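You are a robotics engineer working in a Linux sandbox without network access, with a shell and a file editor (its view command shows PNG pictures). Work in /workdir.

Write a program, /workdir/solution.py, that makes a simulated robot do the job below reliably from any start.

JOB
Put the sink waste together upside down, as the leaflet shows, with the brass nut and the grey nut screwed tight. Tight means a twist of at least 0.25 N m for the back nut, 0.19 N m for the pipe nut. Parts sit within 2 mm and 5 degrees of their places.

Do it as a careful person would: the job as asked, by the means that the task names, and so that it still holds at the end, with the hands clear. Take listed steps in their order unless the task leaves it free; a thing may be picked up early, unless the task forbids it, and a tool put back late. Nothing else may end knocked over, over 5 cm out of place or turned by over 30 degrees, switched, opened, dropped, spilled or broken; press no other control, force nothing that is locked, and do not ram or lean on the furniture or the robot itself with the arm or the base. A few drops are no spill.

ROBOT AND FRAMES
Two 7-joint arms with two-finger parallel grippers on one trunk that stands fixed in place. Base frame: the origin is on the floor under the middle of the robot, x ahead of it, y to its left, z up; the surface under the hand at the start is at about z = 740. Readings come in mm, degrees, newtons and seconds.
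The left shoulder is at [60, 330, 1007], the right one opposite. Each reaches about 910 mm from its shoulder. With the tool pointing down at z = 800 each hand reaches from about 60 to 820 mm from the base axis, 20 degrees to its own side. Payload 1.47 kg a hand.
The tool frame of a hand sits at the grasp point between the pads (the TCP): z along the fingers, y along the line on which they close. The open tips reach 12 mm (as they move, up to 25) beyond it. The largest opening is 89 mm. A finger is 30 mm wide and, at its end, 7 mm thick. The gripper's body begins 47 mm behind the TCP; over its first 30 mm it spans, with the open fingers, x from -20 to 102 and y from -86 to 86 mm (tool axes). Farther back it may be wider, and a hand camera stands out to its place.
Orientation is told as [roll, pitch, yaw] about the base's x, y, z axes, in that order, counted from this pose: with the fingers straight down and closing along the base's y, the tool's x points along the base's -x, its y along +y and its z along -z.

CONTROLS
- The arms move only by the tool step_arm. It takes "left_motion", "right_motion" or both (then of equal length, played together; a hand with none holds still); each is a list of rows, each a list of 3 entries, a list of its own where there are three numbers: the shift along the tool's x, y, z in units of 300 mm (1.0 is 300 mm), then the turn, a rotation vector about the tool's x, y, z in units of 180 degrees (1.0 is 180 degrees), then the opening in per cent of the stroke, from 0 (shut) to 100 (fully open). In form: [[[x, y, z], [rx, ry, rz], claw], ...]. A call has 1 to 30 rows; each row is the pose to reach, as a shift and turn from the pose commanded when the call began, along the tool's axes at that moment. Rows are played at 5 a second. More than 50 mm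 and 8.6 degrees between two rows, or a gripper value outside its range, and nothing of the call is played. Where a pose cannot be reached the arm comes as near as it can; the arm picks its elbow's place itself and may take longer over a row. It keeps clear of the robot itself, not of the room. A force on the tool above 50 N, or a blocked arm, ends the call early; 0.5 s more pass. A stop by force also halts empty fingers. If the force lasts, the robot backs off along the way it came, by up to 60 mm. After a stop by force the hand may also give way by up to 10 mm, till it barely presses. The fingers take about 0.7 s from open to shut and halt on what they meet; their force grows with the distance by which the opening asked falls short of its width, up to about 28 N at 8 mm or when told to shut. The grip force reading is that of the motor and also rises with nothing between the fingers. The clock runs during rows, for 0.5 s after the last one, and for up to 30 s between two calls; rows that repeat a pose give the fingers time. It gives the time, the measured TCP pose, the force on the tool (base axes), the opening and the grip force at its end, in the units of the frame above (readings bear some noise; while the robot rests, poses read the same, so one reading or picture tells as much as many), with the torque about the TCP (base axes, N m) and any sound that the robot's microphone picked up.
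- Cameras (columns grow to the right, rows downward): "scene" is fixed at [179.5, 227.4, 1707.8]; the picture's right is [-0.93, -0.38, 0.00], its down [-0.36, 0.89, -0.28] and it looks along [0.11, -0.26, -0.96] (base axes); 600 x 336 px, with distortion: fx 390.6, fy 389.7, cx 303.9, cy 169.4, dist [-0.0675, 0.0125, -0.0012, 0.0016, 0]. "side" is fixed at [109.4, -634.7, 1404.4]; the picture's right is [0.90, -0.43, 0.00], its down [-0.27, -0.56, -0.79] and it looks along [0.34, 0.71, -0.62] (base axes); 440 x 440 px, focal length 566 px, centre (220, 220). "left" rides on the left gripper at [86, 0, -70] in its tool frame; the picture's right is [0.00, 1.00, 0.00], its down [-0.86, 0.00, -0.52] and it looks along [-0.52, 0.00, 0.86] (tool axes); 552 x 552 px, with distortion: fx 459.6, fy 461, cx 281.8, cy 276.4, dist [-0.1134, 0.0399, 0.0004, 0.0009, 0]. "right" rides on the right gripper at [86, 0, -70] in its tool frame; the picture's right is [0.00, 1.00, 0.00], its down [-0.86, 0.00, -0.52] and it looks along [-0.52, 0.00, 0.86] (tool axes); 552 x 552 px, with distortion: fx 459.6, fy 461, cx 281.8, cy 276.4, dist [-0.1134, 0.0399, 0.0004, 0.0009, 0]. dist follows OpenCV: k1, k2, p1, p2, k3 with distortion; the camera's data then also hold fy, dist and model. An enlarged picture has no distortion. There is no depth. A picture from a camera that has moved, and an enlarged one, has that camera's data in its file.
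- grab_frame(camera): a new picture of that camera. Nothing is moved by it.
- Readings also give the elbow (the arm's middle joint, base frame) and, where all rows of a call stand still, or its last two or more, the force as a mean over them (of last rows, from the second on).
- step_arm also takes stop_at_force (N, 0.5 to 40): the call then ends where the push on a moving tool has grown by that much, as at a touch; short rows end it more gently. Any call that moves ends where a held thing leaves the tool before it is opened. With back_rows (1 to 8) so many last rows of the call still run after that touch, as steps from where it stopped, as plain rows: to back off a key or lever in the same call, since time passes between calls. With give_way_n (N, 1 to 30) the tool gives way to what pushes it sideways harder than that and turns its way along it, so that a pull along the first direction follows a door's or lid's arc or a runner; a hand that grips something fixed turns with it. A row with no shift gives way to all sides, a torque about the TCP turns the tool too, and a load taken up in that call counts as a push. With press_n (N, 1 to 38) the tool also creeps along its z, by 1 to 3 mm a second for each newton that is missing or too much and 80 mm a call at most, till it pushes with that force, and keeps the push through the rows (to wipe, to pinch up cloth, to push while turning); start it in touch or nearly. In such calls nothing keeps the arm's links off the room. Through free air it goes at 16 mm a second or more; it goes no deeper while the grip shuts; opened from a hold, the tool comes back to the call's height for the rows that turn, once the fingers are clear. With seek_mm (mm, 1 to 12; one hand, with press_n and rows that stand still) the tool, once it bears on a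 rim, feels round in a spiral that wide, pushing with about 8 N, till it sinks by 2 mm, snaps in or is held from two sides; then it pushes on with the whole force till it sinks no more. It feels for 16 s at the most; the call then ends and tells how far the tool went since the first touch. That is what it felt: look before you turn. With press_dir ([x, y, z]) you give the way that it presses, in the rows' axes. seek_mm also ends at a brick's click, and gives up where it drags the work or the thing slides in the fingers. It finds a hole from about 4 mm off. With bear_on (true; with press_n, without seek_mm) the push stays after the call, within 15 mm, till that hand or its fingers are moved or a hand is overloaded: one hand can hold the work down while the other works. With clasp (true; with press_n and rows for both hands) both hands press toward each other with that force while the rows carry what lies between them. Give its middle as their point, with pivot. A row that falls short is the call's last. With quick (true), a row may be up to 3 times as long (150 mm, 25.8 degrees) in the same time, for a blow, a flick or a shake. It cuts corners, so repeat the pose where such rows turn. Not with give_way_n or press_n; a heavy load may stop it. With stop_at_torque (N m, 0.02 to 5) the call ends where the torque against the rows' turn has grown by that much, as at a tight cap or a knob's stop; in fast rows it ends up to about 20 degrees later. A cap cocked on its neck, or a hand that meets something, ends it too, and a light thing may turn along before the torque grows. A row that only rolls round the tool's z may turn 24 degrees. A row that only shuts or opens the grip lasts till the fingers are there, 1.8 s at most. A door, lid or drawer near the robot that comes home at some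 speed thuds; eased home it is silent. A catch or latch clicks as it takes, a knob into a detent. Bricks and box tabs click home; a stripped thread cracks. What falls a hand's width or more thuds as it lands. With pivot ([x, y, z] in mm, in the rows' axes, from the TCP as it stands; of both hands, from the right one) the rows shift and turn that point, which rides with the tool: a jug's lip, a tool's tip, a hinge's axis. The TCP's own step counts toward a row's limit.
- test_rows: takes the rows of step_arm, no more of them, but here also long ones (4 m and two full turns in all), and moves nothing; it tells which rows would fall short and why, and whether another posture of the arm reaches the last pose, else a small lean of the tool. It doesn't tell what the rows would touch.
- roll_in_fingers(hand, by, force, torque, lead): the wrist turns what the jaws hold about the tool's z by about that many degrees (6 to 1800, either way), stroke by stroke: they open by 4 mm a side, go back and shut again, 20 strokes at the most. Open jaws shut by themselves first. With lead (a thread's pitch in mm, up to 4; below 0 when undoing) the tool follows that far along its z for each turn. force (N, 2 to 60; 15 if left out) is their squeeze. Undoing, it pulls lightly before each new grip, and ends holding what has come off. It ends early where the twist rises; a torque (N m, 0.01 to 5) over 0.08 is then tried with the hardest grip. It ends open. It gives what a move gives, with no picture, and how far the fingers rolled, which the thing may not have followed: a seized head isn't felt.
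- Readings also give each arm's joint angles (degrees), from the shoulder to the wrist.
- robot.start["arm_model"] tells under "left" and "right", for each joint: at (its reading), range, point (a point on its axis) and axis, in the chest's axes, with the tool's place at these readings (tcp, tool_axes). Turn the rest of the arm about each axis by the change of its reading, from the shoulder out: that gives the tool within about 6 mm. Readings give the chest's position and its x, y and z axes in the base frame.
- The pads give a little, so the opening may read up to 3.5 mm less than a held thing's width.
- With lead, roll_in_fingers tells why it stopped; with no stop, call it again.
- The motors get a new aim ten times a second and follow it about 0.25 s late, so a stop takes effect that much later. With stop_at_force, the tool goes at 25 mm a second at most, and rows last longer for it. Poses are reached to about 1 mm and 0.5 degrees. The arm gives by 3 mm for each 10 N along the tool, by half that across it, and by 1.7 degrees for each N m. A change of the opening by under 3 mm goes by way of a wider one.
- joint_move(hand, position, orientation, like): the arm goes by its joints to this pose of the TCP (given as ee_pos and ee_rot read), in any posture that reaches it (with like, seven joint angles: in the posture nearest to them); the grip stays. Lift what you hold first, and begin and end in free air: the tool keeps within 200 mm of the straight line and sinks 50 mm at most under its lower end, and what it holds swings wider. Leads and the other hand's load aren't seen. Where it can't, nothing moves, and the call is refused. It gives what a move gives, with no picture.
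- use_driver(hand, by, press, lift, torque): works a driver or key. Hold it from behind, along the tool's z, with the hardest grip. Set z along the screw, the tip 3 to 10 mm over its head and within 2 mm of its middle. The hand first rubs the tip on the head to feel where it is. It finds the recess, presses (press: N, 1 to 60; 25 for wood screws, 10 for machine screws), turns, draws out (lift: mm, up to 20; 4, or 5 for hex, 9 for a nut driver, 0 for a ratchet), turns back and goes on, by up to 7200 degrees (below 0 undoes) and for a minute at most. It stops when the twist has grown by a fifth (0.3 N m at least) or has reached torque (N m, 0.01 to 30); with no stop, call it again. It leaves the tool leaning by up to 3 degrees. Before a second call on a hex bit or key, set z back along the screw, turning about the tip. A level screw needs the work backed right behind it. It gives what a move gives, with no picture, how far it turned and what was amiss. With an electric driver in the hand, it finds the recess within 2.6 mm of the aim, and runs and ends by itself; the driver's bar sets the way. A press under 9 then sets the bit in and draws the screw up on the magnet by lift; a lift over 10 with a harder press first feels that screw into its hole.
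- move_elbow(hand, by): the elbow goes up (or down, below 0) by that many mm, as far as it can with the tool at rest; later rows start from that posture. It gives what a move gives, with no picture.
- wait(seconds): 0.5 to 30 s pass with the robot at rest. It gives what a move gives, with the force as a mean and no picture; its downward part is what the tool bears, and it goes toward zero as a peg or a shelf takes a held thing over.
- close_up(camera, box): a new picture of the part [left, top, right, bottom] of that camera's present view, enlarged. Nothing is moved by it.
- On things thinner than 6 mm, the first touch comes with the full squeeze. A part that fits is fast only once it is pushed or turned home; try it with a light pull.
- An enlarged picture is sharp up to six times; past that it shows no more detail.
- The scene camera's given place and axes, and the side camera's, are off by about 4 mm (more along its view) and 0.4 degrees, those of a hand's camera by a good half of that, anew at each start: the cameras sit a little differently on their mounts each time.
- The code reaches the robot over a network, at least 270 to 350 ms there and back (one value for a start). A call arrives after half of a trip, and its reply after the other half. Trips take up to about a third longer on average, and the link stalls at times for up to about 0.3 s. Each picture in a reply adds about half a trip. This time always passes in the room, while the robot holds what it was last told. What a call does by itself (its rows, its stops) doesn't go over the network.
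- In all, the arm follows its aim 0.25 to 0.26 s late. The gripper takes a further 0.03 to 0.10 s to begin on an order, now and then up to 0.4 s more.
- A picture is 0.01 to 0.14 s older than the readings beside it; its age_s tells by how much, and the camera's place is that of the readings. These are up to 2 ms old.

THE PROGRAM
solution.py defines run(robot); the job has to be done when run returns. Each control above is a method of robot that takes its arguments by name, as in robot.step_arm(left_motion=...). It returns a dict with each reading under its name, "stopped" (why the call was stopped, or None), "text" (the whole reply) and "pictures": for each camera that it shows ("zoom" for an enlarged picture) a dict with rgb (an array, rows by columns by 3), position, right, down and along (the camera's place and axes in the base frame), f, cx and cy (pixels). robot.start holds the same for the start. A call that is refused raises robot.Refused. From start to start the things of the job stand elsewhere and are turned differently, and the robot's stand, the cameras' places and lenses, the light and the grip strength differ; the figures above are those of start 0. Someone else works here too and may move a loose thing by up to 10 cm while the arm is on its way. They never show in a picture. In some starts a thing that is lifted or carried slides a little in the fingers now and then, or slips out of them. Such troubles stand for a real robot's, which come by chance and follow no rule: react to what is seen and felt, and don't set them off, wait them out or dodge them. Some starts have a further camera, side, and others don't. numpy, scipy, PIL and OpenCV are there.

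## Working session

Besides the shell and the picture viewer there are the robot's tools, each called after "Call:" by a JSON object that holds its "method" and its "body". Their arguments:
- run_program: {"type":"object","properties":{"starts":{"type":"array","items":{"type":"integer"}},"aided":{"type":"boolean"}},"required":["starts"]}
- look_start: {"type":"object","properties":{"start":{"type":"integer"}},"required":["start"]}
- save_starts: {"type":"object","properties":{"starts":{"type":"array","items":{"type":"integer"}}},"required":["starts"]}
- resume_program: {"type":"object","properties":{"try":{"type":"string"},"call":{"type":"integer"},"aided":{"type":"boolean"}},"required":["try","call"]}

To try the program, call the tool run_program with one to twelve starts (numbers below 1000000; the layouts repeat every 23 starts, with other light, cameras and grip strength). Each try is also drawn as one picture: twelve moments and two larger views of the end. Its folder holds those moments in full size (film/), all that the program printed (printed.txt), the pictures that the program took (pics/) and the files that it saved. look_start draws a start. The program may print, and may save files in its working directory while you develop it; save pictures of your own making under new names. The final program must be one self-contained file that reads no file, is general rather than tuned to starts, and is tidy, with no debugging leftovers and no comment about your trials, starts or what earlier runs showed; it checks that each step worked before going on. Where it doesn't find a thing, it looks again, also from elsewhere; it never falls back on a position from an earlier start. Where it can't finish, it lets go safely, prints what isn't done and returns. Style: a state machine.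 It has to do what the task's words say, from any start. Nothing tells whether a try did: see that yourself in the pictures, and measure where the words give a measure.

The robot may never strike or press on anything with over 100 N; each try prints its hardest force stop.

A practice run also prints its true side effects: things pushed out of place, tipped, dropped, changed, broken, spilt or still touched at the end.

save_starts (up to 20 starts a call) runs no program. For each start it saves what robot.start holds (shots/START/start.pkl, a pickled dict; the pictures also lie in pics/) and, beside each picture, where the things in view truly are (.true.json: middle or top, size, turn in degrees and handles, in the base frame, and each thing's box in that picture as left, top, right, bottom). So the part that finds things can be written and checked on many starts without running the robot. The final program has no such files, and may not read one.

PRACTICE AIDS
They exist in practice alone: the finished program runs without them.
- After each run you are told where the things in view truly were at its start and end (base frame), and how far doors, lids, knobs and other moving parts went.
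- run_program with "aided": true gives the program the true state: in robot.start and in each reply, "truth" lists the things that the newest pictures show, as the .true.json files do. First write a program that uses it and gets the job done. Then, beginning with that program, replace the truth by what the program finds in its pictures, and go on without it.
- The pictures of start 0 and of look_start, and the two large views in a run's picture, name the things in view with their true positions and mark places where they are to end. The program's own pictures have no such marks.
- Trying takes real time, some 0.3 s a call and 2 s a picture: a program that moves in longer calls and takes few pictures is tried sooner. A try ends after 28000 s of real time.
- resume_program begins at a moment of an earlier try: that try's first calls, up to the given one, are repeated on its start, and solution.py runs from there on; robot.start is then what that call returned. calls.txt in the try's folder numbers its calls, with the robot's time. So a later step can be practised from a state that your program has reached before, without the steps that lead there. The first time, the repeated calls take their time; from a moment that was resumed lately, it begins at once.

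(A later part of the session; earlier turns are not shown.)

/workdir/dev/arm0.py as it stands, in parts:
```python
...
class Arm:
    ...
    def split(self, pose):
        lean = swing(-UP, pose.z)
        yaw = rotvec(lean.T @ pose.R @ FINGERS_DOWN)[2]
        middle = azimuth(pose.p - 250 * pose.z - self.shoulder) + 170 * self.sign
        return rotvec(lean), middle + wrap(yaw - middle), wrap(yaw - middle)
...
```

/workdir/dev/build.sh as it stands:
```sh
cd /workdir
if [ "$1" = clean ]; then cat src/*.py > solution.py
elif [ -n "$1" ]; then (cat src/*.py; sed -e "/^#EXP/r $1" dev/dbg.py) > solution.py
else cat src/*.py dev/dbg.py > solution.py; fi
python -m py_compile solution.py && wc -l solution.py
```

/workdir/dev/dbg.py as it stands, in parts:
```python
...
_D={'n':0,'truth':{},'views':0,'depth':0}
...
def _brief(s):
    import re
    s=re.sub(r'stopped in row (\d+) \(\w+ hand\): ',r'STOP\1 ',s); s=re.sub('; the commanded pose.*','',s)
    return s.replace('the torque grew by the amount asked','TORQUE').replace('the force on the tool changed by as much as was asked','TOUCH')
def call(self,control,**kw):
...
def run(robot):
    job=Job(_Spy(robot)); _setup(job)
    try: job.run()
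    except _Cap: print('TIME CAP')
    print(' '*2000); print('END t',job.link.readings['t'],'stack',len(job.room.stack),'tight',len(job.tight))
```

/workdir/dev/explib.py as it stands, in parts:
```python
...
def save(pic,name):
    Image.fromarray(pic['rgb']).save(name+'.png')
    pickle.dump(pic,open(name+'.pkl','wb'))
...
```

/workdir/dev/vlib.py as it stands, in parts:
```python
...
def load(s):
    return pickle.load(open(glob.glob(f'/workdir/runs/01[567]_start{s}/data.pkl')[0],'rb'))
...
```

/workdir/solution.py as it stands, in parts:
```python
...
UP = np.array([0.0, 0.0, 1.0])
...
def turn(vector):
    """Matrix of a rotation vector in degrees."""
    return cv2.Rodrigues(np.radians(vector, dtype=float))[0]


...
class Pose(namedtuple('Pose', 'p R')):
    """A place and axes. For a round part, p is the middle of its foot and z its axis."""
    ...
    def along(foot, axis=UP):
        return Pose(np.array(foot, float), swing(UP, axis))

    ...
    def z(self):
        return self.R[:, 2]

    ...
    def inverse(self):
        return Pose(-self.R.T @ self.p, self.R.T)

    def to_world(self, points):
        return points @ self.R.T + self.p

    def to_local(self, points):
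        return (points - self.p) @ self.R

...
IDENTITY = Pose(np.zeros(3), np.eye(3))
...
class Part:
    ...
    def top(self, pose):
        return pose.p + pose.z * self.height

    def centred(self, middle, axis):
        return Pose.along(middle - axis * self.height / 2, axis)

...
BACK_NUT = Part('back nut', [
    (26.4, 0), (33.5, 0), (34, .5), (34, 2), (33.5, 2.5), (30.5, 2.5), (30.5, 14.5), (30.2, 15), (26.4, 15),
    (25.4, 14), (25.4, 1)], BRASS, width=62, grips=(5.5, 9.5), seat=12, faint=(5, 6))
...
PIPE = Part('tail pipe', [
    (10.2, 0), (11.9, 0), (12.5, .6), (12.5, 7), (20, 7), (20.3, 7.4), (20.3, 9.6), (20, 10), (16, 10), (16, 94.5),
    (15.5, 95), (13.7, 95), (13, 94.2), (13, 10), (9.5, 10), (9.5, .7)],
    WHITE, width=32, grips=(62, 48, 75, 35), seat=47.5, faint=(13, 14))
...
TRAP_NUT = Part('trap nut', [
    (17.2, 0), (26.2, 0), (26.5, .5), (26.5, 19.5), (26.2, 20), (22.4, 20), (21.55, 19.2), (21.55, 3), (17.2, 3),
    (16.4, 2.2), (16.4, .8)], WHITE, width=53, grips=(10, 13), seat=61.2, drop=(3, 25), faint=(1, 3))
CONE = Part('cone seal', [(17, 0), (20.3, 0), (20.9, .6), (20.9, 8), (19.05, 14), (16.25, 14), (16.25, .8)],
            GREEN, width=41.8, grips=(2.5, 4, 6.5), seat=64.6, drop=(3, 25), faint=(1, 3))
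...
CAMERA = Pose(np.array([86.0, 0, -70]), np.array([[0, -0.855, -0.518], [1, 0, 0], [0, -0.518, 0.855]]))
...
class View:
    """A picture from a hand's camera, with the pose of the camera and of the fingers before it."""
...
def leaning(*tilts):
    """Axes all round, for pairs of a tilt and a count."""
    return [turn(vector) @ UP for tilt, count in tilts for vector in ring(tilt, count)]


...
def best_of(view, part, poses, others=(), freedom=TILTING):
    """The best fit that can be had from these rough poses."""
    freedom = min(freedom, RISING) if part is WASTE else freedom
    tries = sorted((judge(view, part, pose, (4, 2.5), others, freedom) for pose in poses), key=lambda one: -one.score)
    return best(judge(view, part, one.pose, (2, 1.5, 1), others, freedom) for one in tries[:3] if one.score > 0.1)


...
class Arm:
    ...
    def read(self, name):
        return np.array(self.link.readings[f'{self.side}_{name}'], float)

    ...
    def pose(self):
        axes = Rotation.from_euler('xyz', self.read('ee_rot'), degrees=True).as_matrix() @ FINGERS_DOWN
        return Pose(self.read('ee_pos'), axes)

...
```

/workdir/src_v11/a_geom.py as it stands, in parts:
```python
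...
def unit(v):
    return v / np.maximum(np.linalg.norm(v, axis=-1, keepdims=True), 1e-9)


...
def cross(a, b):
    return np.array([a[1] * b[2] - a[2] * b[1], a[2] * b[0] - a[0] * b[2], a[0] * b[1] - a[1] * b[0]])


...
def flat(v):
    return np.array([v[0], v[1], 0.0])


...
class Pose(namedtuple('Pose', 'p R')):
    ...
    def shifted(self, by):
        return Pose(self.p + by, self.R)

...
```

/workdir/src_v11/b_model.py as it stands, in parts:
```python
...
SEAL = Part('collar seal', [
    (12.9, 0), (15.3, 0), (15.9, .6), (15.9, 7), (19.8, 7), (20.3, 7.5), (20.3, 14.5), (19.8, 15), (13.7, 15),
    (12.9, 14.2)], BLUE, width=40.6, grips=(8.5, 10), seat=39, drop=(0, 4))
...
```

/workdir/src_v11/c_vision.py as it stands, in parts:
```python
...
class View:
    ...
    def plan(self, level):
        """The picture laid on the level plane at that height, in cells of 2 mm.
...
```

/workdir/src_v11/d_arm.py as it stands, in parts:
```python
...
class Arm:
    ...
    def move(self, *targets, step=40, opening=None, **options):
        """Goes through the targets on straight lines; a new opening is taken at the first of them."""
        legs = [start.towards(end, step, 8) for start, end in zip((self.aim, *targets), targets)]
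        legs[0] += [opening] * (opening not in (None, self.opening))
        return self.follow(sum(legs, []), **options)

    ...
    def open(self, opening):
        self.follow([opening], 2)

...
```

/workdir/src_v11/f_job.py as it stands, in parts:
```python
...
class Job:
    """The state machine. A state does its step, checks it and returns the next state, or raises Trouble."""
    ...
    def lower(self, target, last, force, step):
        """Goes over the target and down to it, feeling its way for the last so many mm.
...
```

```bash
cd /workdir && python - <<'EOF'
import json,glob
from PIL import Image, ImageDraw
import numpy as np
fs=sorted(glob.glob('runs/046_start202/pics/*.png'))
for f in fs[30:]:
    j=json.load(open(f[:-4]+'.json')); 
    p=np.array(j['position']); im=Image.open(f); w,h=im.size
    d=np.array(j['along'])+np.array(j['right'])*(w/2-j['cx'])/j['f']+np.array(j['down'])*(h/2-j['cy'])/j['f']
    print(f[-13:],p.round(),(p+d*(790-p[2])/d[2]).round())
fs=fs[-16:]
S=Image.new('RGB',(1200,1200))
for i,f in enumerate(fs):
    im=Image.open(f).resize((300,300)); ImageDraw.Draw(im).text((4,4),f[-13:],fill='yellow'); S.paste(im,(i%4*300,i//4*300))
S.save('view/m202.png')
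EOF
```

```text
/070_zoom.png [ 599.  -60. 1079.] [ 747. -202.  790.]
/073_left.png [ 458.  -59. 1078.] [462. -61. 790.]
/074_zoom.png [ 458.  -59. 1078.] [ 510. -225.  790.]
/077_left.png [ 457. -229. 1077.] [ 461. -231.  790.]
/080_left.png [ 600. -230. 1077.] [ 604. -228.  790.]
/082_zoom.png [ 600. -230. 1077.] [ 614. -217.  790.]
/087_zoom.png [509.  57. 852.] [553. 100. 790.]
/096_zoom.png [ 455. -102.  888.] [531. -60. 790.]
/102_zoom.png [ 444. -107.  916.] [508. -72. 790.]
/109_zoom.png [553.  57. 852.] [510. 101. 790.]
/116_zoom.png [ 558. -170.  886.] [532. -72. 790.]
/122_zoom.png [ 582. -142.  920.] [543. -75. 790.]
/126_zoom.png [616. -36. 870.] [588.  14. 790.]
/133_zoom.png [ 556. -152.  906.] [532. -62. 790.]
/140_zoom.png [ 578. -142.  938.] [536. -67. 790.]
/147_zoom.png [462.  -2. 915.] [515. -47. 790.]
/185_zoom.png [529.  38. 940.] [529. -43. 790.]
/189_zoom.png [320.  81. 868.] [369.  54. 790.]
/197_zoom.png [469.   6. 913.] [527. -53. 790.]
/207_zoom.png [446.  -5. 959.] [535. -57. 790.]
/210_zoom.png [ 552. -159.  958.] [ 619. -226.  790.]
/217_zoom.png [472. -16. 975.] [596. -94. 790.]
/223_zoom.png [ 425.    8. 1040.] [563. -73. 790.]
/227_zoom.png [ 491. -154.  885.] [ 508. -218.  790.]
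/233_zoom.png [ 468.  -18. 1014.] [604. -90. 790.]
/241_zoom.png [ 428.    7. 1002.] [538. -56. 790.]
/245_zoom.png [562. -79. 980.] [510. -36. 790.]
/313_zoom.png [ 428.    8. 1000.] [533. -55. 790.]
/317_zoom.png [564. -24. 881.] [609. -69. 790.]
/324_zoom.png [ 492.    8. 1012.] [ 568. -121.  790.]
/330_zoom.png [ 470.   47. 1017.] [537. -71. 790.]
/338_zoom.png [ 313. -155.  858.] [ 380. -156.  790.]
/344_zoom.png [ 480. -105. 1008.] [580.  -9. 790.]
/354_left.png [ 524.  -54. 1044.] [526. -56. 790.]
/355_zoom.png [ 524.  -54. 1044.] [530. -56. 790.]
/356_zoom.png [ 524.  -54. 1044.] [535. -57. 790.]
/358_zoom.png [ 502.  -98. 1008.] [566.   9. 790.]
/360_left.png [ 531.  -68. 1042.] [533. -69. 790.]
/361_zoom.png [ 531.  -68. 1042.] [532. -53. 790.]
/362_zoom.png [ 531.  -68. 1042.] [557. -10. 790.]
/365_zoom.png [ 494.  -42. 1018.] [604.  20. 790.]
/371_zoom.png [ 498. -108. 1016.] [567.   9. 790.]
```

View /workdir/view/m202.png

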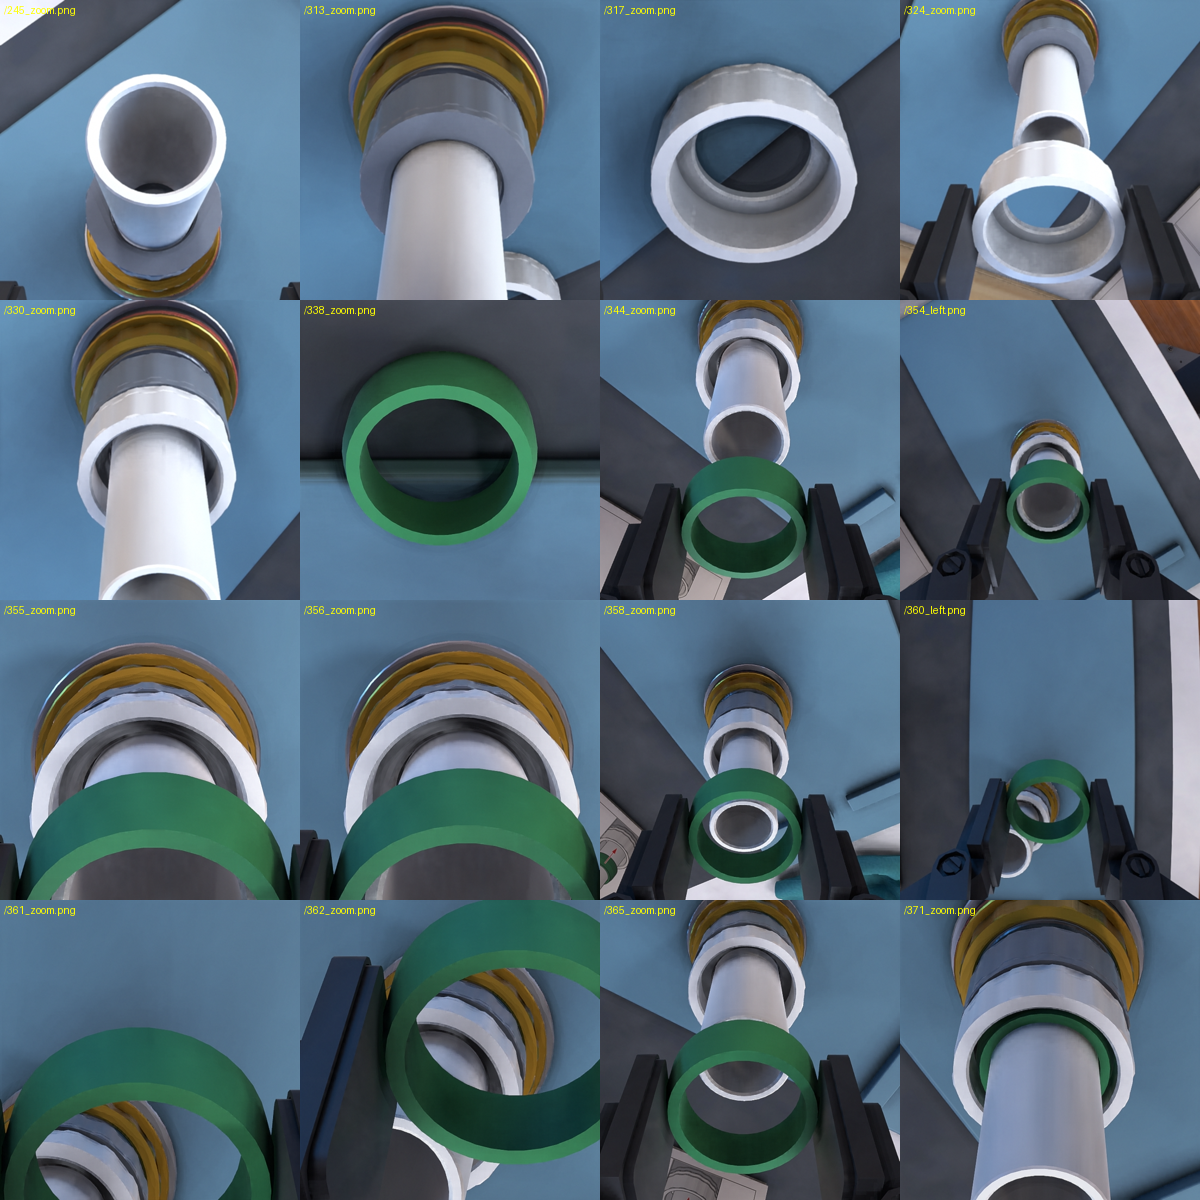

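```bash
cd /workdir && python - <<'EOF'
import json,glob
from PIL import Image, ImageDraw
import numpy as np
exec(open('solution.py').read())
np.set_printoptions(precision=1,suppress=True)
def view(f,gap):
    j=json.load(open(f+'.json')); j['rgb']=np.array(Image.open(f+'.png').convert('RGB'))
    R=Rotation.from_matrix(np.c_[j['right'],j['down'],j['along']]).as_matrix()
    cam=Pose(np.array(j['position']),R); C=Pose(CAMERA.p,Rotation.from_matrix(CAMERA.R).as_matrix())
    return View(j,cam@C.inverse(),gap,IDENTITY)
for n in ('344_zoom','354_left','358_zoom','365_zoom'):
    v=view('runs/046_start202/pics/'+n,41.8); print(n,'hand',v.hand.p,v.hand.z*100)
    c=best_of(v,CONE,[CONE.centred(v.hand.to_world(np.array([x,0,z])),turn(v.hand.R[:,1]*a)@-v.hand.z) for x in(-6,0,6) for z in (12,18,24) for a in (-15,0,15)])
    print('  cone',c.score.round(2),c.pose.p,c.pose.z*100,'in hand',v.hand.to_local(c.pose.p),c.pose.z@v.hand.R*100)
    ps=[Pose.along(t-ax*95,ax) for ax in leaning((0,1),(12,6),(24,12)) for t in ([c.pose.p+UP*h for h in (-20,-8,0,6)]+[np.array([530,-58,890.5]),np.array([557,-7,890.5])])]
    p=best_of(v,PIPE,ps,[(CONE,c.pose)]); print('  pipe',round(p.score,2),'top',PIPE.top(p.pose),p.pose.z*100)
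    for part,h in ((TRAP_NUT,61.2),(BACK_NUT,12)):
        t=best_of(v,part,[Pose.along(q.p+q.z*(h-47.5),q.z) for q in ps+[p.pose]],[(CONE,c.pose),(PIPE,p.pose)]); print('  ',part.name,round(t.score,2),t.pose and t.pose.p,t.pose and t.pose.z*100)
S=Image.new('RGB',(1104,552))
S.paste(Image.open('runs/046_start202/pics/354_left.png').crop((150,190,410,450)).resize((552,552),Image.LANCZOS),(0,0)); S.paste(Image.open('runs/046_start202/pics/344_zoom.png').resize((552,552)),(552,0)); S.save('view/m202b.png')
EOF
grep -l "sticks on its way" runs/0[34]*/printed.txt | tr '\n' ' '; grep -h "sticks on its way" runs/0[34]*/printed.txt | sort | uniq -c
```

```text
344_zoom hand [541.  -45.3 938.2] [  -0.1   -0.2 -100. ]
  cone 0.91 [542.1 -47.8 911.1] [ -0.1   0.1 100. ] in hand [ 0.9 -2.5 27.2] [   0.2   -0.  -100. ]
  pipe 0.48 top [532.8 -56.3 889.3] [ 4.9  4.3 99.8]
   trap nut 0.45 [532.9 -56.5 811.6] [-17.7 -15.2  97.2]
   back nut 0.43 [528.7 -58.8 765.5] [-5.6 -5.  99.7]
354_left hand [542.5 -22.  939.4] [-26.1 -45.  -85.4]
  cone 0.76 [537.7 -35.6 916.4] [19.2 35.7 91.4] in hand [ 0.2 -2.6 27. ] [ 13.    1.2 -99.1]
  pipe 0.57 top [538.  -34.5 922.9] [-1.2  5.3 99.9]
   trap nut 0.29 [540.1 -37.3 834.6] [-13.6   5.8  98.9]
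   back nut 0.33 [528.2 -58.1 762.3] [ 2.4  7.3 99.7]
358_zoom hand [545.  -23.9 937.9] [  -0.3   -0.7 -100. ]
  cone 0.93 [547.2 -25.4 910.9] [ -8.2 -11.6  99. ] in hand [-0.  -2.6 27. ] [ 14.9   1.2 -98.9]
  pipe 0.48 top [560.5  -5.6 889.9] [ 3.7  4.  99.9]
   trap nut 0.75 [560.3  -5.9 811. ] [ -0.3   0.3 100. ]
   back nut 0.62 [559.9  -5.8 762.3] [-3.3 -4.7 99.8]
365_zoom hand [558.9  -4.8 936.9] [-12.6  -6.5 -99. ]
  cone 0.88 [556.8  -8.9 910.3] [ -0.8   0.2 100. ] in hand [ 0.1 -2.6 26.9] [ 14.7   1.1 -98.9]
  pipe 0.65 top [559.2  -7.5 891.3] [ -0.7  -0.8 100. ]
   trap nut 0.81 [560.   -6.8 810.5] [ -1.5  -0.1 100. ]
   back nut 0.6 [559.5  -7.3 761.7] [-3.3 -1.6 99.9]
runs/034_start112/printed.txt runs/035_start125/printed.txt runs/036_start140/printed.txt runs/036_start144/printed.txt runs/036_start145/printed.txt runs/036_start146/printed.txt runs/037_start162/printed.txt runs/038_start171/printed.txt runs/039_start163/printed.txt runs/040_start183/printed.txt runs/040_start191/printed.txt runs/046_start199/printed.txt runs/046_start200/printed.txt runs/046_start202/printed.txt       8 Setback: the cone seal sticks on its way down
      3 Setback: the pipe nut sticks on its way down
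      3 Setback: the tail pipe sticks on its way down
      1 Setback: the trap nut sticks on its way down
```

View /workdir/view/m202b.png

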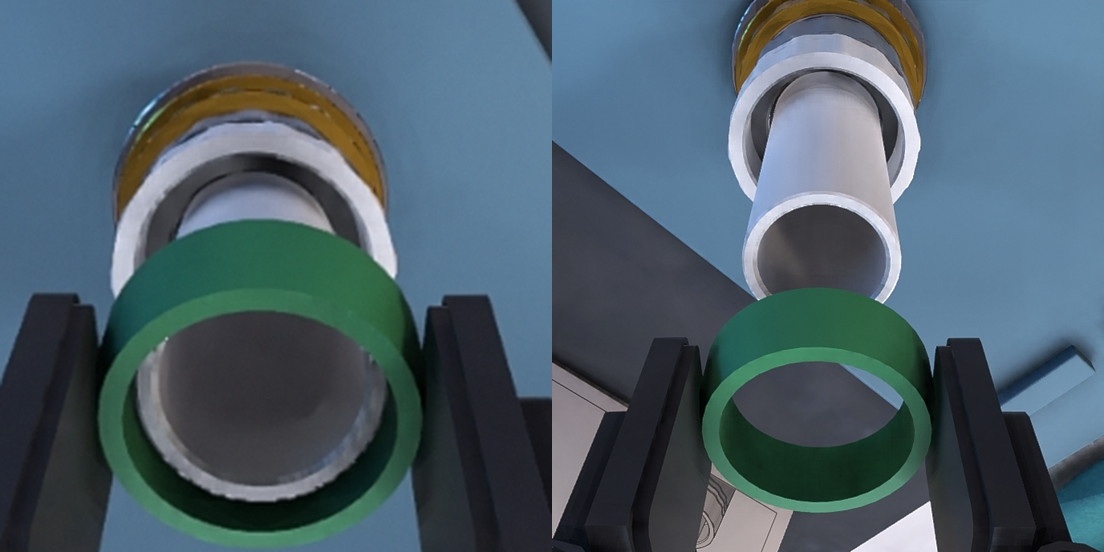

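```bash
cd /workdir && for f in $(grep -l "cone seal sticks" runs/0[34]*/printed.txt | grep -v 046); do echo == $f; grep -B10 -A4 "cone seal sticks" $f | sed 's/ q \[[^]]*\]//; s/the force on the tool/F/' | cut -c1-330 | grep -v "STATE rec"; done
```

```text
== runs/036_start144/printed.txt
      l step_19 t1089.7 [377.4, 52.0, 937.0] [0.2, -9.8, 104.6] F [0.1, 0.7, -0.6] T [-0.01, -0.02, 0.01] g 41.5 28.0   
    SEE v107 cone seal 0.81 [376.3  55.9 917.2] tilt 0.7 err [0.3 0.9 0.2] tilt 0
    SEE v107 tail pipe 0.65 [380.8  39.7 843.8] tilt 0.0 err [-0.2  0.7  0.8] tilt 0
STATE insert cone seal t1089.7 cpu197
      l step_5 t1092.2 [381.7, 36.0, 920.5] [0.7, -9.8, 104.5] F [-0.3, -0.8, -0.8] T [0.04, 0.02, -0.02] g 41.5 27.4   
      l step_27 t1094.1 [383.9, 35.8, 917.1] [0.9, -9.4, 104.5] F [-0.7, -0.3, 0.8] T [0.0, 0.03, -0.02] g 41.5 27.7 STOP6 TOUCH  _force=7.00
      l step_3 t1095.5 [383.8, 35.6, 918.2] [0.8, -9.3, 104.5] F [-0.2, 1.0, -0.1] T [-0.01, -0.02, -0.01] g 41.5 27.6   
      l step_26 t1097.1 [384.4, 36.4, 917.6] [0.9, -9.3, 104.5] F [-1.0, -0.1, 0.1] T [0.01, 0.03, 0.0] g 41.5 28.4 STOP4 TOUCH  _force=7.00
      l step_1 t1102.1 [383.2, 35.5, 902.6] [1.1, -9.5, 104.5] F [-1.92, 0.57, 6.19] T [0.0, 0.0, -0.01] g 41.5 27.7 STOP1 it sank and bears again, or is held from two sides ['the left tool went since the first touch: [-1.1, -0.3, -14.8]'] ress_n=10.00 eek_mm=3.00
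      l step_2 t1103.3 [383.2, 35.4, 902.8] [1.1, -9.5, 104.5] F [-0.5, 0.5, -0.2] T [0.03, 0.01, 0.02] g 41.5 27.3   
Setback: the cone seal sticks on its way down
STATE find_stack cone seal t1103.3 cpu197
      l step_22 t1109.0 [345.3, 43.0, 943.1] [-0.2, 31.1, -150.1] F [-0.2, -0.4, -0.2] T [0.01, 0.03, 0.01] g 41.5 28.0   
    SEE v109 back nut 0.51 [380.5  40.4 768.7] tilt 0.0 err [0.5 0.4 1.7] tilt 0
== runs/036_start146/printed.txt
      l step_22 t1084.1 [545.0, -54.8, 935.4] [0.0, -0.1, 14.9] F [0.3, -0.1, -0.1] T [0.01, 0.01, -0.02] g 41.0 28.2   
    SEE v94 cone seal 0.79 [543.8 -54.4 915. ] tilt 0.3 err [-0.2  0.6  0. ] tilt 0
    SEE v94 tail pipe 0.69 [526.1 -56.9 843.9] tilt 0.0 err [0.1 0.1 0.9] tilt 0
STATE insert cone seal t1084.1 cpu202
      l step_5 t1086.8 [527.1, -56.8, 922.6] [-0.3, 0.2, 14.9] F [0.4, 0.2, -0.4] T [0.01, 0.01, -0.02] g 41.0 27.4   
      l step_29 t1089.1 [528.1, -58.7, 917.5] [0.3, 0.1, 15.0] F [0.1, 0.4, -0.3] T [0.01, 0.04, 0.01] g 41.0 27.7 STOP7 TOUCH  _force=7.00
      l step_3 t1090.6 [528.3, -57.6, 917.9] [0.3, 0.1, 15.0] F [-0.1, -0.5, 0.9] T [0.02, 0.0, 0.01] g 41.0 27.6   
      l step_27 t1092.4 [528.9, -59.9, 918.0] [0.3, 0.1, 14.9] F [-0.2, 0.1, -1.1] T [0.01, 0.03, 0.02] g 41.0 27.9 STOP5 TOUCH  _force=7.00
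      l step_1 t1109.9 [527.7, -59.9, 918.1] [0.0, -0.3, 15.6] F [-0.41, 0.96, 7.82] T [0.13, -0.11, -0.05] g 41.0 28.1  ['the left tool went since the first touch: [-1.8, -0.1, 0.2]'] ress_n=10.00 eek_mm=3.00
      l step_2 t1111.1 [526.0, -59.8, 918.4] [0.0, 0.1, 14.4] F [1.2, 0.2, 4.2] T [0.07, -0.05, -0.03] g 41.0 28.2   
Setback: the cone seal sticks on its way down
STATE find_stack cone seal t1111.1 cpu202
      l step_12 t1114.9 [545.6, -24.4, 936.6] [1.0, 31.3, 59.2] F [-0.1, -0.1, -0.4] T [0.02, -0.03, 0.01] g 41.0 27.2   
      l step_3 t1116.4 [548.0, -22.7, 938.4] [-0.2, 31.0, 60.1] F [0.06, 0.21, -0.15] T [0.0, 0.01, 0.02] g 41.0 27.8   
== runs/037_start162/printed.txt
      l step_3 t716.4 [529.4, -60.9, 937.2] [0.1, -0.4, 14.3] F [0.12, -0.07, -0.2] T [0.02, 0.01, -0.01] g 41.3 25.8   
    SEE v60 cone seal 0.84 [531.9 -60.3 917.3] tilt 0.2 
    SEE v60 tail pipe 0.70 [532.1 -59.4 844.1] tilt 0.0 
STATE insert cone seal t716.4 cpu39
      l step_4 t718.6 [528.5, -60.2, 922.0] [0.3, 0.3, 14.3] F [0.3, 0.3, -0.6] T [0.0, 0.0, 0.03] g 41.3 25.5   
      l step_28 t720.8 [531.7, -60.2, 917.0] [0.6, -0.1, 14.3] F [0.0, 0.9, 0.6] T [0.03, 0.0, 0.0] g 41.3 25.9 STOP7 TOUCH  _force=7.00
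      l step_3 t722.2 [530.9, -59.7, 918.1] [0.6, -0.1, 14.3] F [-0.8, -0.4, -0.8] T [0.01, 0.0, 0.03] g 41.3 26.1   
      l step_27 t724.2 [533.4, -59.7, 915.7] [0.5, -0.3, 14.4] F [-0.1, -0.2, 0.2] T [0.01, -0.01, 0.0] g 41.3 25.5 STOP6 TOUCH  _force=7.00
      l step_1 t741.7 [533.3, -59.5, 911.4] [0.3, -0.5, 16.9] F [0.14, 0.5, 7.79] T [0.03, -0.04, 0.04] g 41.3 25.8  ['the left tool went since the first touch: [-0.1, 0.1, -3.9]'] ress_n=10.00 eek_mm=3.00
      l step_2 t742.9 [532.5, -59.3, 911.7] [0.4, -0.5, 15.9] F [1.0, -0.9, 1.7] T [-0.07, -0.09, -0.05] g 41.3 25.9   
Setback: the cone seal sticks on its way down
STATE find_stack cone seal t742.9 cpu40
      l step_12 t746.3 [549.9, -26.7, 937.8] [0.4, 30.8, 59.2] F [-1.1, -0.3, -0.2] T [0.02, 0.01, 0.0] g 41.3 26.0   
      l step_3 t747.7 [551.7, -26.5, 938.4] [0.2, 31.2, 60.4] F [-0.01, -0.31, 0.03] T [0.0, 0.0, 0.01] g 41.3 25.6   
== runs/038_start171/printed.txt
      l step_19 t671.3 [435.5, -4.6, 937.5] [-0.2, 10.1, 28.7] F [-0.9, 0.1, -0.3] T [-0.03, 0.03, 0.01] g 41.5 27.3   
    SEE v60 cone seal 0.92 [431.8  -6.4 917. ] tilt 2.6 
    SEE v60 tail pipe 0.83 [431.1  -6.2 842.7] tilt 0.0 
STATE insert cone seal t671.3 cpu37
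      l step_4 t673.5 [433.7, -5.5, 922.5] [2.5, 10.0, 29.2] F [-0.7, 0.2, -0.3] T [0.01, -0.02, -0.01] g 41.5 28.3   
      l step_26 t675.5 [437.3, -6.1, 918.0] [2.5, 10.1, 29.2] F [0.3, -0.8, 1.1] T [-0.01, 0.02, 0.02] g 41.5 27.5 STOP6 TOUCH  _force=7.00
      l step_3 t677.0 [436.3, -5.5, 919.1] [2.5, 10.0, 29.2] F [-0.5, -0.4, -0.9] T [0.0, -0.01, -0.01] g 41.5 27.7   
      l step_25 t678.8 [438.3, -6.0, 918.1] [2.5, 10.0, 29.2] F [0.6, 0.5, -0.1] T [0.0, -0.01, -0.03] g 41.5 27.8 STOP5 TOUCH  _force=7.00
      l step_1 t696.2 [440.7, -6.4, 918.2] [2.6, 10.3, 28.3] F [-0.33, 0.39, 7.9] T [0.2, 0.22, 0.01] g 41.5 27.4  ['the left tool went since the first touch: [2.3, -0.1, 0.1]'] ress_n=10.00 eek_mm=3.00
      l step_2 t697.5 [440.1, -6.2, 917.9] [2.4, 10.0, 29.0] F [-0.4, -0.1, 0.9] T [0.03, 0.01, 0.01] g 41.5 28.2   
Setback: the cone seal sticks on its way down
STATE find_stack cone seal t697.5 cpu37
      l step_9 t700.2 [469.2, 11.9, 938.1] [-0.2, 30.8, 30.6] F [-0.2, -0.7, -0.1] T [-0.06, -0.02, 0.04] g 41.5 27.7   
      l step_3 t701.5 [469.1, 11.9, 937.0] [0.2, 31.1, 30.3] F [0.06, -0.03, -0.17] T [0.02, 0.01, 0.0] g 41.5 27.4   
== runs/040_start191/printed.txt
      l step_19 t721.1 [440.0, 47.4, 933.7] [0.4, -0.1, 29.7] F [0.1, -0.4, -0.5] T [0.01, -0.01, 0.0] g 41.1 24.3   
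    SEE v73 cone seal 0.87 [440.4  47.2 915.7] tilt 0.7 
    SEE v73 tail pipe 0.71 [439.7  46.1 843.8] tilt 0.0 
STATE insert cone seal t721.1 cpu51
      l step_4 t723.3 [438.1, 46.6, 920.5] [0.1, 0.6, 29.7] F [0.4, 0.1, 0.3] T [0.02, -0.01, -0.04] g 41.1 24.2   
      l step_28 t725.4 [440.6, 45.5, 915.0] [0.1, 0.6, 29.7] F [-1.1, 0.9, 0.4] T [0.01, 0.02, -0.01] g 41.1 23.3 STOP6 TOUCH  _force=7.00
      l step_3 t726.8 [440.6, 45.3, 916.0] [0.1, 0.6, 29.7] F [-1.0, -0.3, -0.1] T [0.03, 0.0, -0.04] g 41.1 23.5   
      l step_26 t728.6 [440.9, 45.9, 913.7] [0.1, 0.6, 29.7] F [-0.7, -0.2, -0.4] T [0.02, 0.02, -0.02] g 41.1 23.7 STOP5 TOUCH  _force=7.00
      l step_1 t732.1 [439.4, 46.0, 904.7] [-0.2, 0.3, 29.7] F [-1.02, 1.21, 6.51] T [-0.02, -0.02, 0.02] g 41.1 23.5 STOP1 it sank and bears again, or is held from two sides ['the left tool went since the first touch: [-1.5, 0.3, -9.0]'] ress_n=10.00 eek_mm=3.00
      l step_2 t733.3 [439.5, 45.9, 904.6] [-0.3, 0.3, 29.7] F [-0.1, -0.3, -0.4] T [0.04, 0.0, 0.0] g 41.1 23.2   
Setback: the cone seal sticks on its way down
STATE find_stack cone seal t733.3 cpu51
      l step_15 t737.2 [445.9, 77.4, 938.1] [-0.4, 31.2, 89.8] F [-0.4, -1.3, -0.5] T [0.0, 0.01, -0.03] g 41.1 23.6   
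    SEE v75 back nut 0.00 None None 
--
      l step_6 t745.2 [448.9, 45.7, 935.7] [-1.3, -6.7, -0.1] F [0.0, 0.5, -0.1] T [0.01, 0.0, -0.01] g 41.1 23.6   
    SEE v77 cone seal 0.78 [451.1  45.6 917.9] tilt 0.1 
    SEE v77 tail pipe 0.72 [435.7  46.  843.6] tilt 0.0 
STATE insert cone seal t745.2 cpu52
      l step_5 t747.6 [432.8, 46.1, 919.6] [-1.3, -6.7, -0.1] F [-0.4, 0.2, -0.2] T [-0.01, -0.02, 0.0] g 41.1 23.0   
      l step_27 t749.9 [434.8, 46.0, 913.4] [-1.3, -6.7, 0.0] F [-0.4, 0.0, 0.6] T [0.04, 0.02, -0.01] g 41.1 23.8 STOP7 TOUCH  _force=7.00
      l step_3 t751.3 [434.7, 45.8, 915.3] [-1.3, -6.7, 0.0] F [0.0, -0.4, -0.4] T [-0.04, 0.02, 0.03] g 41.1 23.7   
      l step_25 t753.2 [434.8, 45.8, 912.3] [-1.3, -6.7, 0.0] F [0.2, 0.3, 0.9] T [0.01, 0.03, -0.04] g 41.1 23.5 STOP5 TOUCH  _force=7.00
      l step_1 t770.6 [434.0, 46.1, 907.3] [-1.3, -7.0, 2.0] F [-0.27, -0.02, 7.76] T [-0.05, -0.03, -0.02] g 41.1 23.8  ['the left tool went since the first touch: [-0.9, 0.3, -5.2]'] ress_n=10.00 eek_mm=3.00
      l step_2 t771.9 [431.8, 47.1, 907.3] [-1.0, -6.7, 1.0] F [2.6, -0.1, 2.6] T [0.03, -0.22, 0.01] g 41.1 23.5   
Setback: the cone seal sticks on its way down
STATE find_stack cone seal t771.9 cpu52
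      l step_12 t775.2 [472.0, 54.1, 937.0] [0.8, 31.5, 29.3] F [-0.8, 0.0, -0.5] T [-0.03, 0.01, 0.02] g 41.1 23.5   
      l step_3 t776.6 [474.1, 53.7, 938.0] [0.0, 31.1, 29.9] F [-0.11, 0.36, -0.18] T [-0.01, 0.02, 0.0] g 41.1 23.7   
```

```bash
cd /workdir && cat > dev/s8.py <<'EOF'
import re,glob,sys,collections
import numpy as np
np.set_printoptions(precision=1,suppress=True)
pat=re.compile(r'\s+(\w) (?:step_|joint)(\d+) t([\d.]+) (\[.*?\]) (\[.*?\]) F (\[.*?\]) T (\[.*?\]) g (\S+) (\S+) q (\[.*?\]) (STOP\d+)?')
C=collections.defaultdict(collections.Counter); R=collections.defaultdict(list)
for f in sorted(sum((glob.glob(f'runs/{a}*/printed.txt') for a in sys.argv[2:]),[])):
    L=open(f).read().split('\n')
    for i,l in enumerate(L):
        m=re.match(r'STATE insert (.*) t',l)
        if not m: continue
        part=m[1]; steps=[]
        for k in L[i+1:]:
            if not k.startswith('  '): end=k; break
            if pat.match(k): steps.append((pat.match(k),k))
        sees={}; j=i-1
        while 'SEE' in L[j]:
            s=re.match(r'\s+SEE v\d+ (.*?) (\d\.\d\d) \[(.*?)\] tilt (\S+)',L[j])
            if s and float(s[2])>sees.get(s[1],(0,))[0]: sees[s[1]]=(float(s[2]),np.array(s[3].split(),float),float(s[4]))
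            j-=1
        h=pat.match(L[j]); 
        tries=[s for s in steps if '_force=' in s[1]]; seek=any('eek_mm' in s[1] for s in steps)
        kind='fail' if 'Setback' in end else 'seek' if seek else f'try{len(tries)}'
        C[part][kind]+=1
        if part in sys.argv[1] and h and len(sees)==2 and tries:
            a=[v for k,v in sees.items() if k!=part][0]; want=np.array(eval(h[4]))[:2]+(a[1]-sees[part][1])[:2]
            sh=np.array([60,330 if h[1]=='l' else -330]); r=(want-sh)/np.linalg.norm(want-sh); M=np.array([r,[-r[1],r[0]]])
            if sees[part][2]<1.5:
                e1=M@(np.array(eval(steps[0][0][4]))[:2]-want); e2=M@(np.array(eval(tries[0][0][4]))[:2]-want)
                R[kind].append(np.r_[e1,e2]); 
                if kind!='try1' or len(R[kind])<25: print(f[5:17].ljust(12),part[:4],h[1],'%3.0f'%np.linalg.norm(want-sh),kind,'from',M@(np.array(eval(h[4]))[:2]-want),'e1',e1,'e2',e2,'dz %.0f'%(eval(steps[0][0][4])[2]-eval(tries[0][0][4])[2]))
for p in C: print(p,dict(C[p]))
for k in R: print(k,len(R[k]),np.mean(R[k],0).round(2),np.std(R[k],0).round(2))
EOF
python dev/s8.py "cone seal" 03 040 043 045
```

```text
033_start100 cone l 611 try1 from [-0.6 -0.2] e1 [-0.5 -0.2] e2 [0.2 0.6] dz 66
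033_start101 cone l 464 try1 from [-4.5 14.9] e1 [-0.4 -0.2] e2 [-0.9 -0.4] dz 64
033_start103 cone r 523 try1 from [ 0.6 -0.1] e1 [ 1.  -0.1] e2 [-0.3 -1.1] dz 62
033_start104 cone l 465 try2 from [ 2.2 -1.1] e1 [0.5 0.9] e2 [1.1 0.1] dz 5
033_start105 cone l 465 try1 from [-13.3   3.6] e1 [-0.1 -0.1] e2 [0.6 0.2] dz 66
033_start106 cone l 470 seek from [0.3 1.6] e1 [-0.8 -1.2] e2 [ 1.4 -0.3] dz 4
033_start107 cone l 455 try1 from [-0.3  0.7] e1 [-0.1 -0.3] e2 [ 0.3 -0.3] dz 64
033_start97/ cone l 472 try1 from [ 3.9 12.6] e1 [ 1.8 -0.5] e2 [-0.3 -1.8] dz 64
033_start98/ cone l 434 try1 from [-10.9   7.7] e1 [0.1 1.1] e2 [-0.5  0.4] dz 67
033_start99/ cone l 472 seek from [  4.4 -13.3] e1 [ 0.5 -0.3] e2 [ 1.4 -1. ] dz 6
034_start108 cone r 486 try1 from [0.  0.5] e1 [ 0.9 -0. ] e2 [-0.8 -0.6] dz 62
034_start109 cone r 514 try1 from [ 0.  -0.4] e1 [-1.2  0.7] e2 [-0.2  1.6] dz 65
034_start111 cone l 442 try1 from [1.4 0.4] e1 [-0.1 -1. ] e2 [ 0.1 -0.9] dz 64
034_start112 cone l 610 try1 from [ 4.5 15.6] e1 [ 0.2 -0.9] e2 [-0.2 -1.2] dz 62
034_start115 cone r 456 try1 from [  6.4 -14.5] e1 [-0.   0.4] e2 [-0.4 -0.6] dz 66
034_start117 cone l 468 try1 from [-1.2  1. ] e1 [-0.9  0.3] e2 [ 0.6 -0.4] dz 63
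034_start119 cone l 468 try1 from [ 1.2 -0. ] e1 [-0.3  0.1] e2 [-0.9  0.2] dz 61
035_start127 cone r 456 try1 from [ -8.2 -12.7] e1 [-0.9 -0.8] e2 [-1.   0.8] dz 66
035_start130 cone l 465 try1 from [-0.4  0.6] e1 [-0.1 -0.4] e2 [ 0.3 -0.1] dz 64
035_start137 cone l 477 try1 from [-15.9  -5.7] e1 [0.3 0.7] e2 [ 0.8 -0.1] dz 61
036_start140 cone l 474 seek from [-2.7 15.2] e1 [0.5 0.6] e2 [1.6 0.2] dz 4
036_start141 cone r 564 try1 from [-2.7  1.9] e1 [ 0.5 -0. ] e2 [ 0.3 -0.9] dz 65
036_start142 cone l 460 try1 from [0.9 1.1] e1 [ 0.5 -0.6] e2 [-1.  -0.7] dz 66
036_start144 cone l 436 fail from [-14.3   8.9] e1 [-0.3  0. ] e2 [1.5 1.3] dz 3
036_start145 cone l 466 try1 from [ 1.8 -0.5] e1 [-1.2  0.9] e2 [-0.3 -1.4] dz 63
036_start145 cone l 464 seek from [0.2 0.1] e1 [0.4 0.1] e2 [ 1.8 -1.2] dz 4
036_start146 cone l 607 fail from [12.  13.2] e1 [-0.5  0.3] e2 [ 1.5 -0.6] dz 5
036_start146 cone l 605 try1 from [-10.9  14.2] e1 [ 1.9 -0.9] e2 [ 1.  -0.3] dz 64
036_start147 cone l 471 try1 from [0.  2.3] e1 [-0.8 -1.4] e2 [ 0.2 -1. ] dz 64
036_start148 cone r 492 try1 from [  3.9 -14.3] e1 [-0.7  0.5] e2 [-0.2  0.1] dz 62
036_start151 cone l 465 seek from [-1.2 15.9] e1 [-0.2  0.1] e2 [ 1.3 -0. ] dz 5
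037_start152 cone l 468 try1 from [ -9.  -11.9] e1 [ 1.2 -2.2] e2 [-0.2  1.8] dz 64
037_start157 cone l 440 seek from [-13.    6.7] e1 [-1.  -0.9] e2 [-0.7 -0.1] dz 57
037_start162 cone l 610 fail from [ 0.4 -0.8] e1 [-0.7 -0.9] e2 [1.7 1.2] dz 5
038_start166 cone l 467 seek from [-0.5 -1.4] e1 [-0.6  0.8] e2 [ 1.5 -0.6] dz 6
038_start171 cone l 501 seek from [-3.5  0.6] e1 [-0.2 -0.8] e2 [1.2 0.1] dz 4
038_start173 cone l 468 seek from [ 0.2 -1.1] e1 [-0.8  1. ] e2 [ 0.9 -0.8] dz 4
040_start179 cone l 615 seek from [ 0.7 -1.5] e1 [-0.6 -0.1] e2 [1.2 0.3] dz 6
040_start181 cone l 612 try2 from [ 2.2 14.7] e1 [-1.4 -0.3] e2 [1.1 0.4] dz 5
040_start191 cone l 474 fail from [-0.1  1.3] e1 [-1.1 -0.5] e2 [1.5 0.1] dz 6
040_start191 cone l 469 fail from [12.5  9. ] e1 [-0.6 -0.4] e2 [1.1 0.7] dz 6
040_start191 cone l 461 seek from [-1.8 15.2] e1 [-0.4 -0.2] e2 [ 1.  -0.3] dz 6
rubber washer {'try1': 96, 'seek': 5, 'try2': 4}
fibre washer {'try1': 97, 'fail': 1, 'try2': 2, 'seek': 1}
back nut {'try1': 99, 'try2': 1, 'fail': 1}
collar seal {'try1': 67, 'try2': 14, 'seek': 17}
tail pipe {'try1': 73, 'seek': 18, 'try2': 7, 'fail': 3}
pipe nut {'try2': 95, 'fail': 3}
trap nut {'try2': 73, 'try3': 2, 'seek': 3}
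cone seal {'try1': 63, 'try2': 2, 'seek': 15, 'fail': 6}
try1 55 [ 0.1 -0.1 -0.2 -0.1] [0.8 0.7 0.7 0.8]
try2 2 [-0.5  0.3  1.1  0.2] [1.  0.6 0.  0.1]
seek 11 [-0.3 -0.1  1.1 -0.3] [0.5 0.7 0.6 0.5]
fail 5 [-0.6 -0.3  1.5  0.6] [0.3 0.4 0.2 0.7]
```

```bash
cd /workdir && python dev/s8.py "collar seal" 03 040 043 045 | tail -3; python dev/s8.py "tail pipe" 03 040 043 045 | tail -4; python dev/s8.py "collar seal" 03 040 043 045 | grep -v try1 | head -24 | cut -c1-12,17-30,48-; python dev/s8.py "tail pipe" 03 040 043 045 | grep -v try1 | head -24 | cut -c1-12,17-30,48-
```

```text
try1 59 [ 0.  -0.2  0.2  0.2] [0.6 0.7 0.6 0.6]
try2 13 [-0.5  0.4  1.2  0.1] [0.7 0.9 0.5 0.5]
seek 16 [-0.5  0.6  1.4  0.2] [0.7 0.7 0.5 0.5]
try1 71 [ 0.2 -0.   0.   0.2] [0.8 0.8 0.7 0.6]
seek 16 [-0.4  0.2  0.8  0. ] [0.4 1.  0.5 0.7]
fail 3 [-0.2  0.1 -0.7  0. ] [1.  1.  0.3 1. ]
try2 6 [0.6 0.3 0.6 0.5] [0.8 1.2 0.7 0.8]
033_start103l r 525 try2 f1 [0. 1.] e2 [2.3 0.2] dz 4
033_start105l r 456 try2 f1 [-0.6  0.5] e2 [1.4 0.3] dz 6
033_start107l r 454 try2 f1 [-1.1  0.9] e2 [0.8 0.6] dz 5
033_start98/l r 488 seek f[-1.1 -0.6] e2 [1.4 0.3] dz 5
034_start111l r 561 seek f1 [-0.6  1.6] e2 [ 2.5 -0. ] dz 6
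034_start114l r 527 seek f1 [-1.1  0.8] e2 [1.2 0.2] dz 4
034_start115l r 454 try2 f[-1.3  1. ] e2 [ 1.7 -1.1] dz 3
034_start119l r 457 try2 f e1 [0.7 0. ] e2 [ 0.8 -0.2] dz 7
034_start119l r 457 try2 f1 [-0.8 -0.6] e2 [ 1.2 -0.2] dz 5
035_start128l r 456 seek f1 [-0.1  0.9] e2 [1.5 0.8] dz 5
035_start137l r 526 try2 f[-0.3  0.7] e2 [ 1.  -0.1] dz 6
036_start140l l 474 try2 f e1 [-1.5 -0.5] e2 [ 0.9 -0.3] dz 7
036_start141l r 565 seek f e1 [-1.3  2. ] e2 [1.9 0.1] dz 5
036_start143l r 455 try2 f1 [0.6 2.2] e2 [ 0.8 -0.2] dz 5
037_start157l l 443 seek f e1 [0.4 1. ] e2 [ 1.2 -0.6] dz 7
037_start159l l 541 seek f[-0.3  0.5] e2 [ 1.2 -0.1] dz 5
037_start162l r 543 seek f e1 [-0.2  0.5] e2 [ 1.9 -0.3] dz 5
038_start164l r 566 try2 f[-0.   1.5] e2 [2.2 0.4] dz 6
038_start167l r 489 seek f1 [0.1 1.3] e2 [1.1 0.4] dz 4
038_start170l r 453 seek f[-0.9  0.9] e2 [1.5 0.2] dz 5
039_start164l r 567 seek f1 [ 0.3 -0.6] e2 [ 0.5 -0.2] dz 6
040_start176l r 453 seek f[-2.1 -0.2] e2 [ 1.2 -0.3] dz 6
040_start179l r 544 seek f[-0.2 -0.4] e2 [1.7 1.4] dz 5
040_start186l l 468 try2 f1 [-0.8 -0.9] e2 [1.2 0.4] dz 7
033_start105l r 455 seek f e1 [-1.1 -0.6] e2 [0.2 0.5] dz 5
034_start109l r 527 seek f e1 [-0.4  1.4] e2 [ 0.3 -0.3] dz 4
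034_start111l r 564 seek f1 [-0.9 -0.3] e2 [1.7 0.4] dz 5
034_start117l l 466 seek f1 [-0.2 -0.7] e2 [0.3 0.4] dz 5
035_start125l l 501 fail f1 [-1.5 -1.3] e2 [-0.7 -0.2] dz 7
035_start137l r 529 try2 f[0.  1.7] e2 [0.4 0.1] dz 4
036_start140l r 460 fail f1 [0.8 0.9] e2 [-0.3  1.3] dz 4
036_start140l r 463 seek f1 [-0.5  1.6] e2 [ 0.5 -1.5] dz 6
036_start143l r 456 seek f e1 [ 0.4 -0.9] e2 [1.5 0.6] dz 5
036_start146l r 544 try2 f1 [0.4 0.7] e2 [-0.8  0.1] dz 11
036_start151l l 464 seek f1 [-0.3 -0.6] e2 [ 1.  -0.1] dz 6
037_start156l r 545 try2 f e1 [1.4 1.8] e2 [ 1.  -0.6] dz 5
037_start160l r 518 seek f1 [-0.1  0.8] e2 [ 0.7 -0.5] dz 4
038_start166l r 456 seek f1 [-0.8 -0.6] e2 [ 1.5 -0.1] dz 5
038_start168l l 471 seek f1 [-0.3  1.8] e2 [ 0.9 -0.1] dz 5
038_start172l r 526 seek f e1 [-0.8  0.4] e2 [1.3 1. ] dz 4
039_start164l r 568 try2 f e1 [1.9 0.4] e2 [1.  0.4] dz 7
040_start176l r 454 seek f e1 [ 0.4 -1.3] e2 [0.6 1. ] dz 5
040_start178l r 528 seek f1 [-0.6  0.7] e2 [-0.2  0.5] dz 6
040_start183l r 522 fail f[0.2 0.6] e2 [-1.  -1.1] dz 4
040_start190l r 479 seek f[-0.3  0.1] e2 [ 0.6 -0.7] dz 4
043_start158l r 544 try2 f e1 [ 0.2 -0.8] e2 [0.5 0.6] dz 5
043_start162l r 541 try2 f e1 [-0.3 -1.6] e2 [1.2 2.1] dz 11
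045_start141l r 567 seek f e1 [-0.7 -0.7] e2 [1.3 0.4] dz 5
```

```bash
cd /workdir && cat > dev/exp_bias.py <<'EOF'
_insert=Job.insert; _N={}
def _ins(self):
    part,arm=self.part,self.arm
    n=_N[part]=_N.get(part,-1)+1
    inward=unit(flat(arm.chain.shoulder-self.tool.p))
    if part not in (SEAL,PIPE,TRAP_NUT,CONE) or n>=(16 if part is CONE else 8):
        self.tool=self.tool.shifted(0.6*inward); return _insert(self)
    bias=(0,0.6,1.2,1.8)[n%4]
    T=_D['truth']; hand=arm.pose
    target=self.tool.shifted(bias*inward-UP*(6.5 if part in (SEAL,PIPE) else 11))
    last=10.5 if part in (SEAL,PIPE) else 15
    short=self.lower(target,last,7,step=2.5)
    M=np.array([-inward,cross(UP,-inward)])
    print('    TRIAL',part.name,'|',bias,'%.1f'%short,M@(arm.pose.p-self.tool.p),flush=True)
    arm.move(arm.aim.shifted(UP*25),step=8)
    self.repeats=0; self.plan.doubt=0.5
    return self.align
Job.insert=_ins
CAP=2600
EOF
sh dev/build.sh dev/exp_bias.py; sed -i "s/print(' '\*2000)/print(' '*2500)/" dev/dbg.py; sh dev/build.sh dev/exp_bias.py
```

```text
1982 solution.py
1982 solution.py
```

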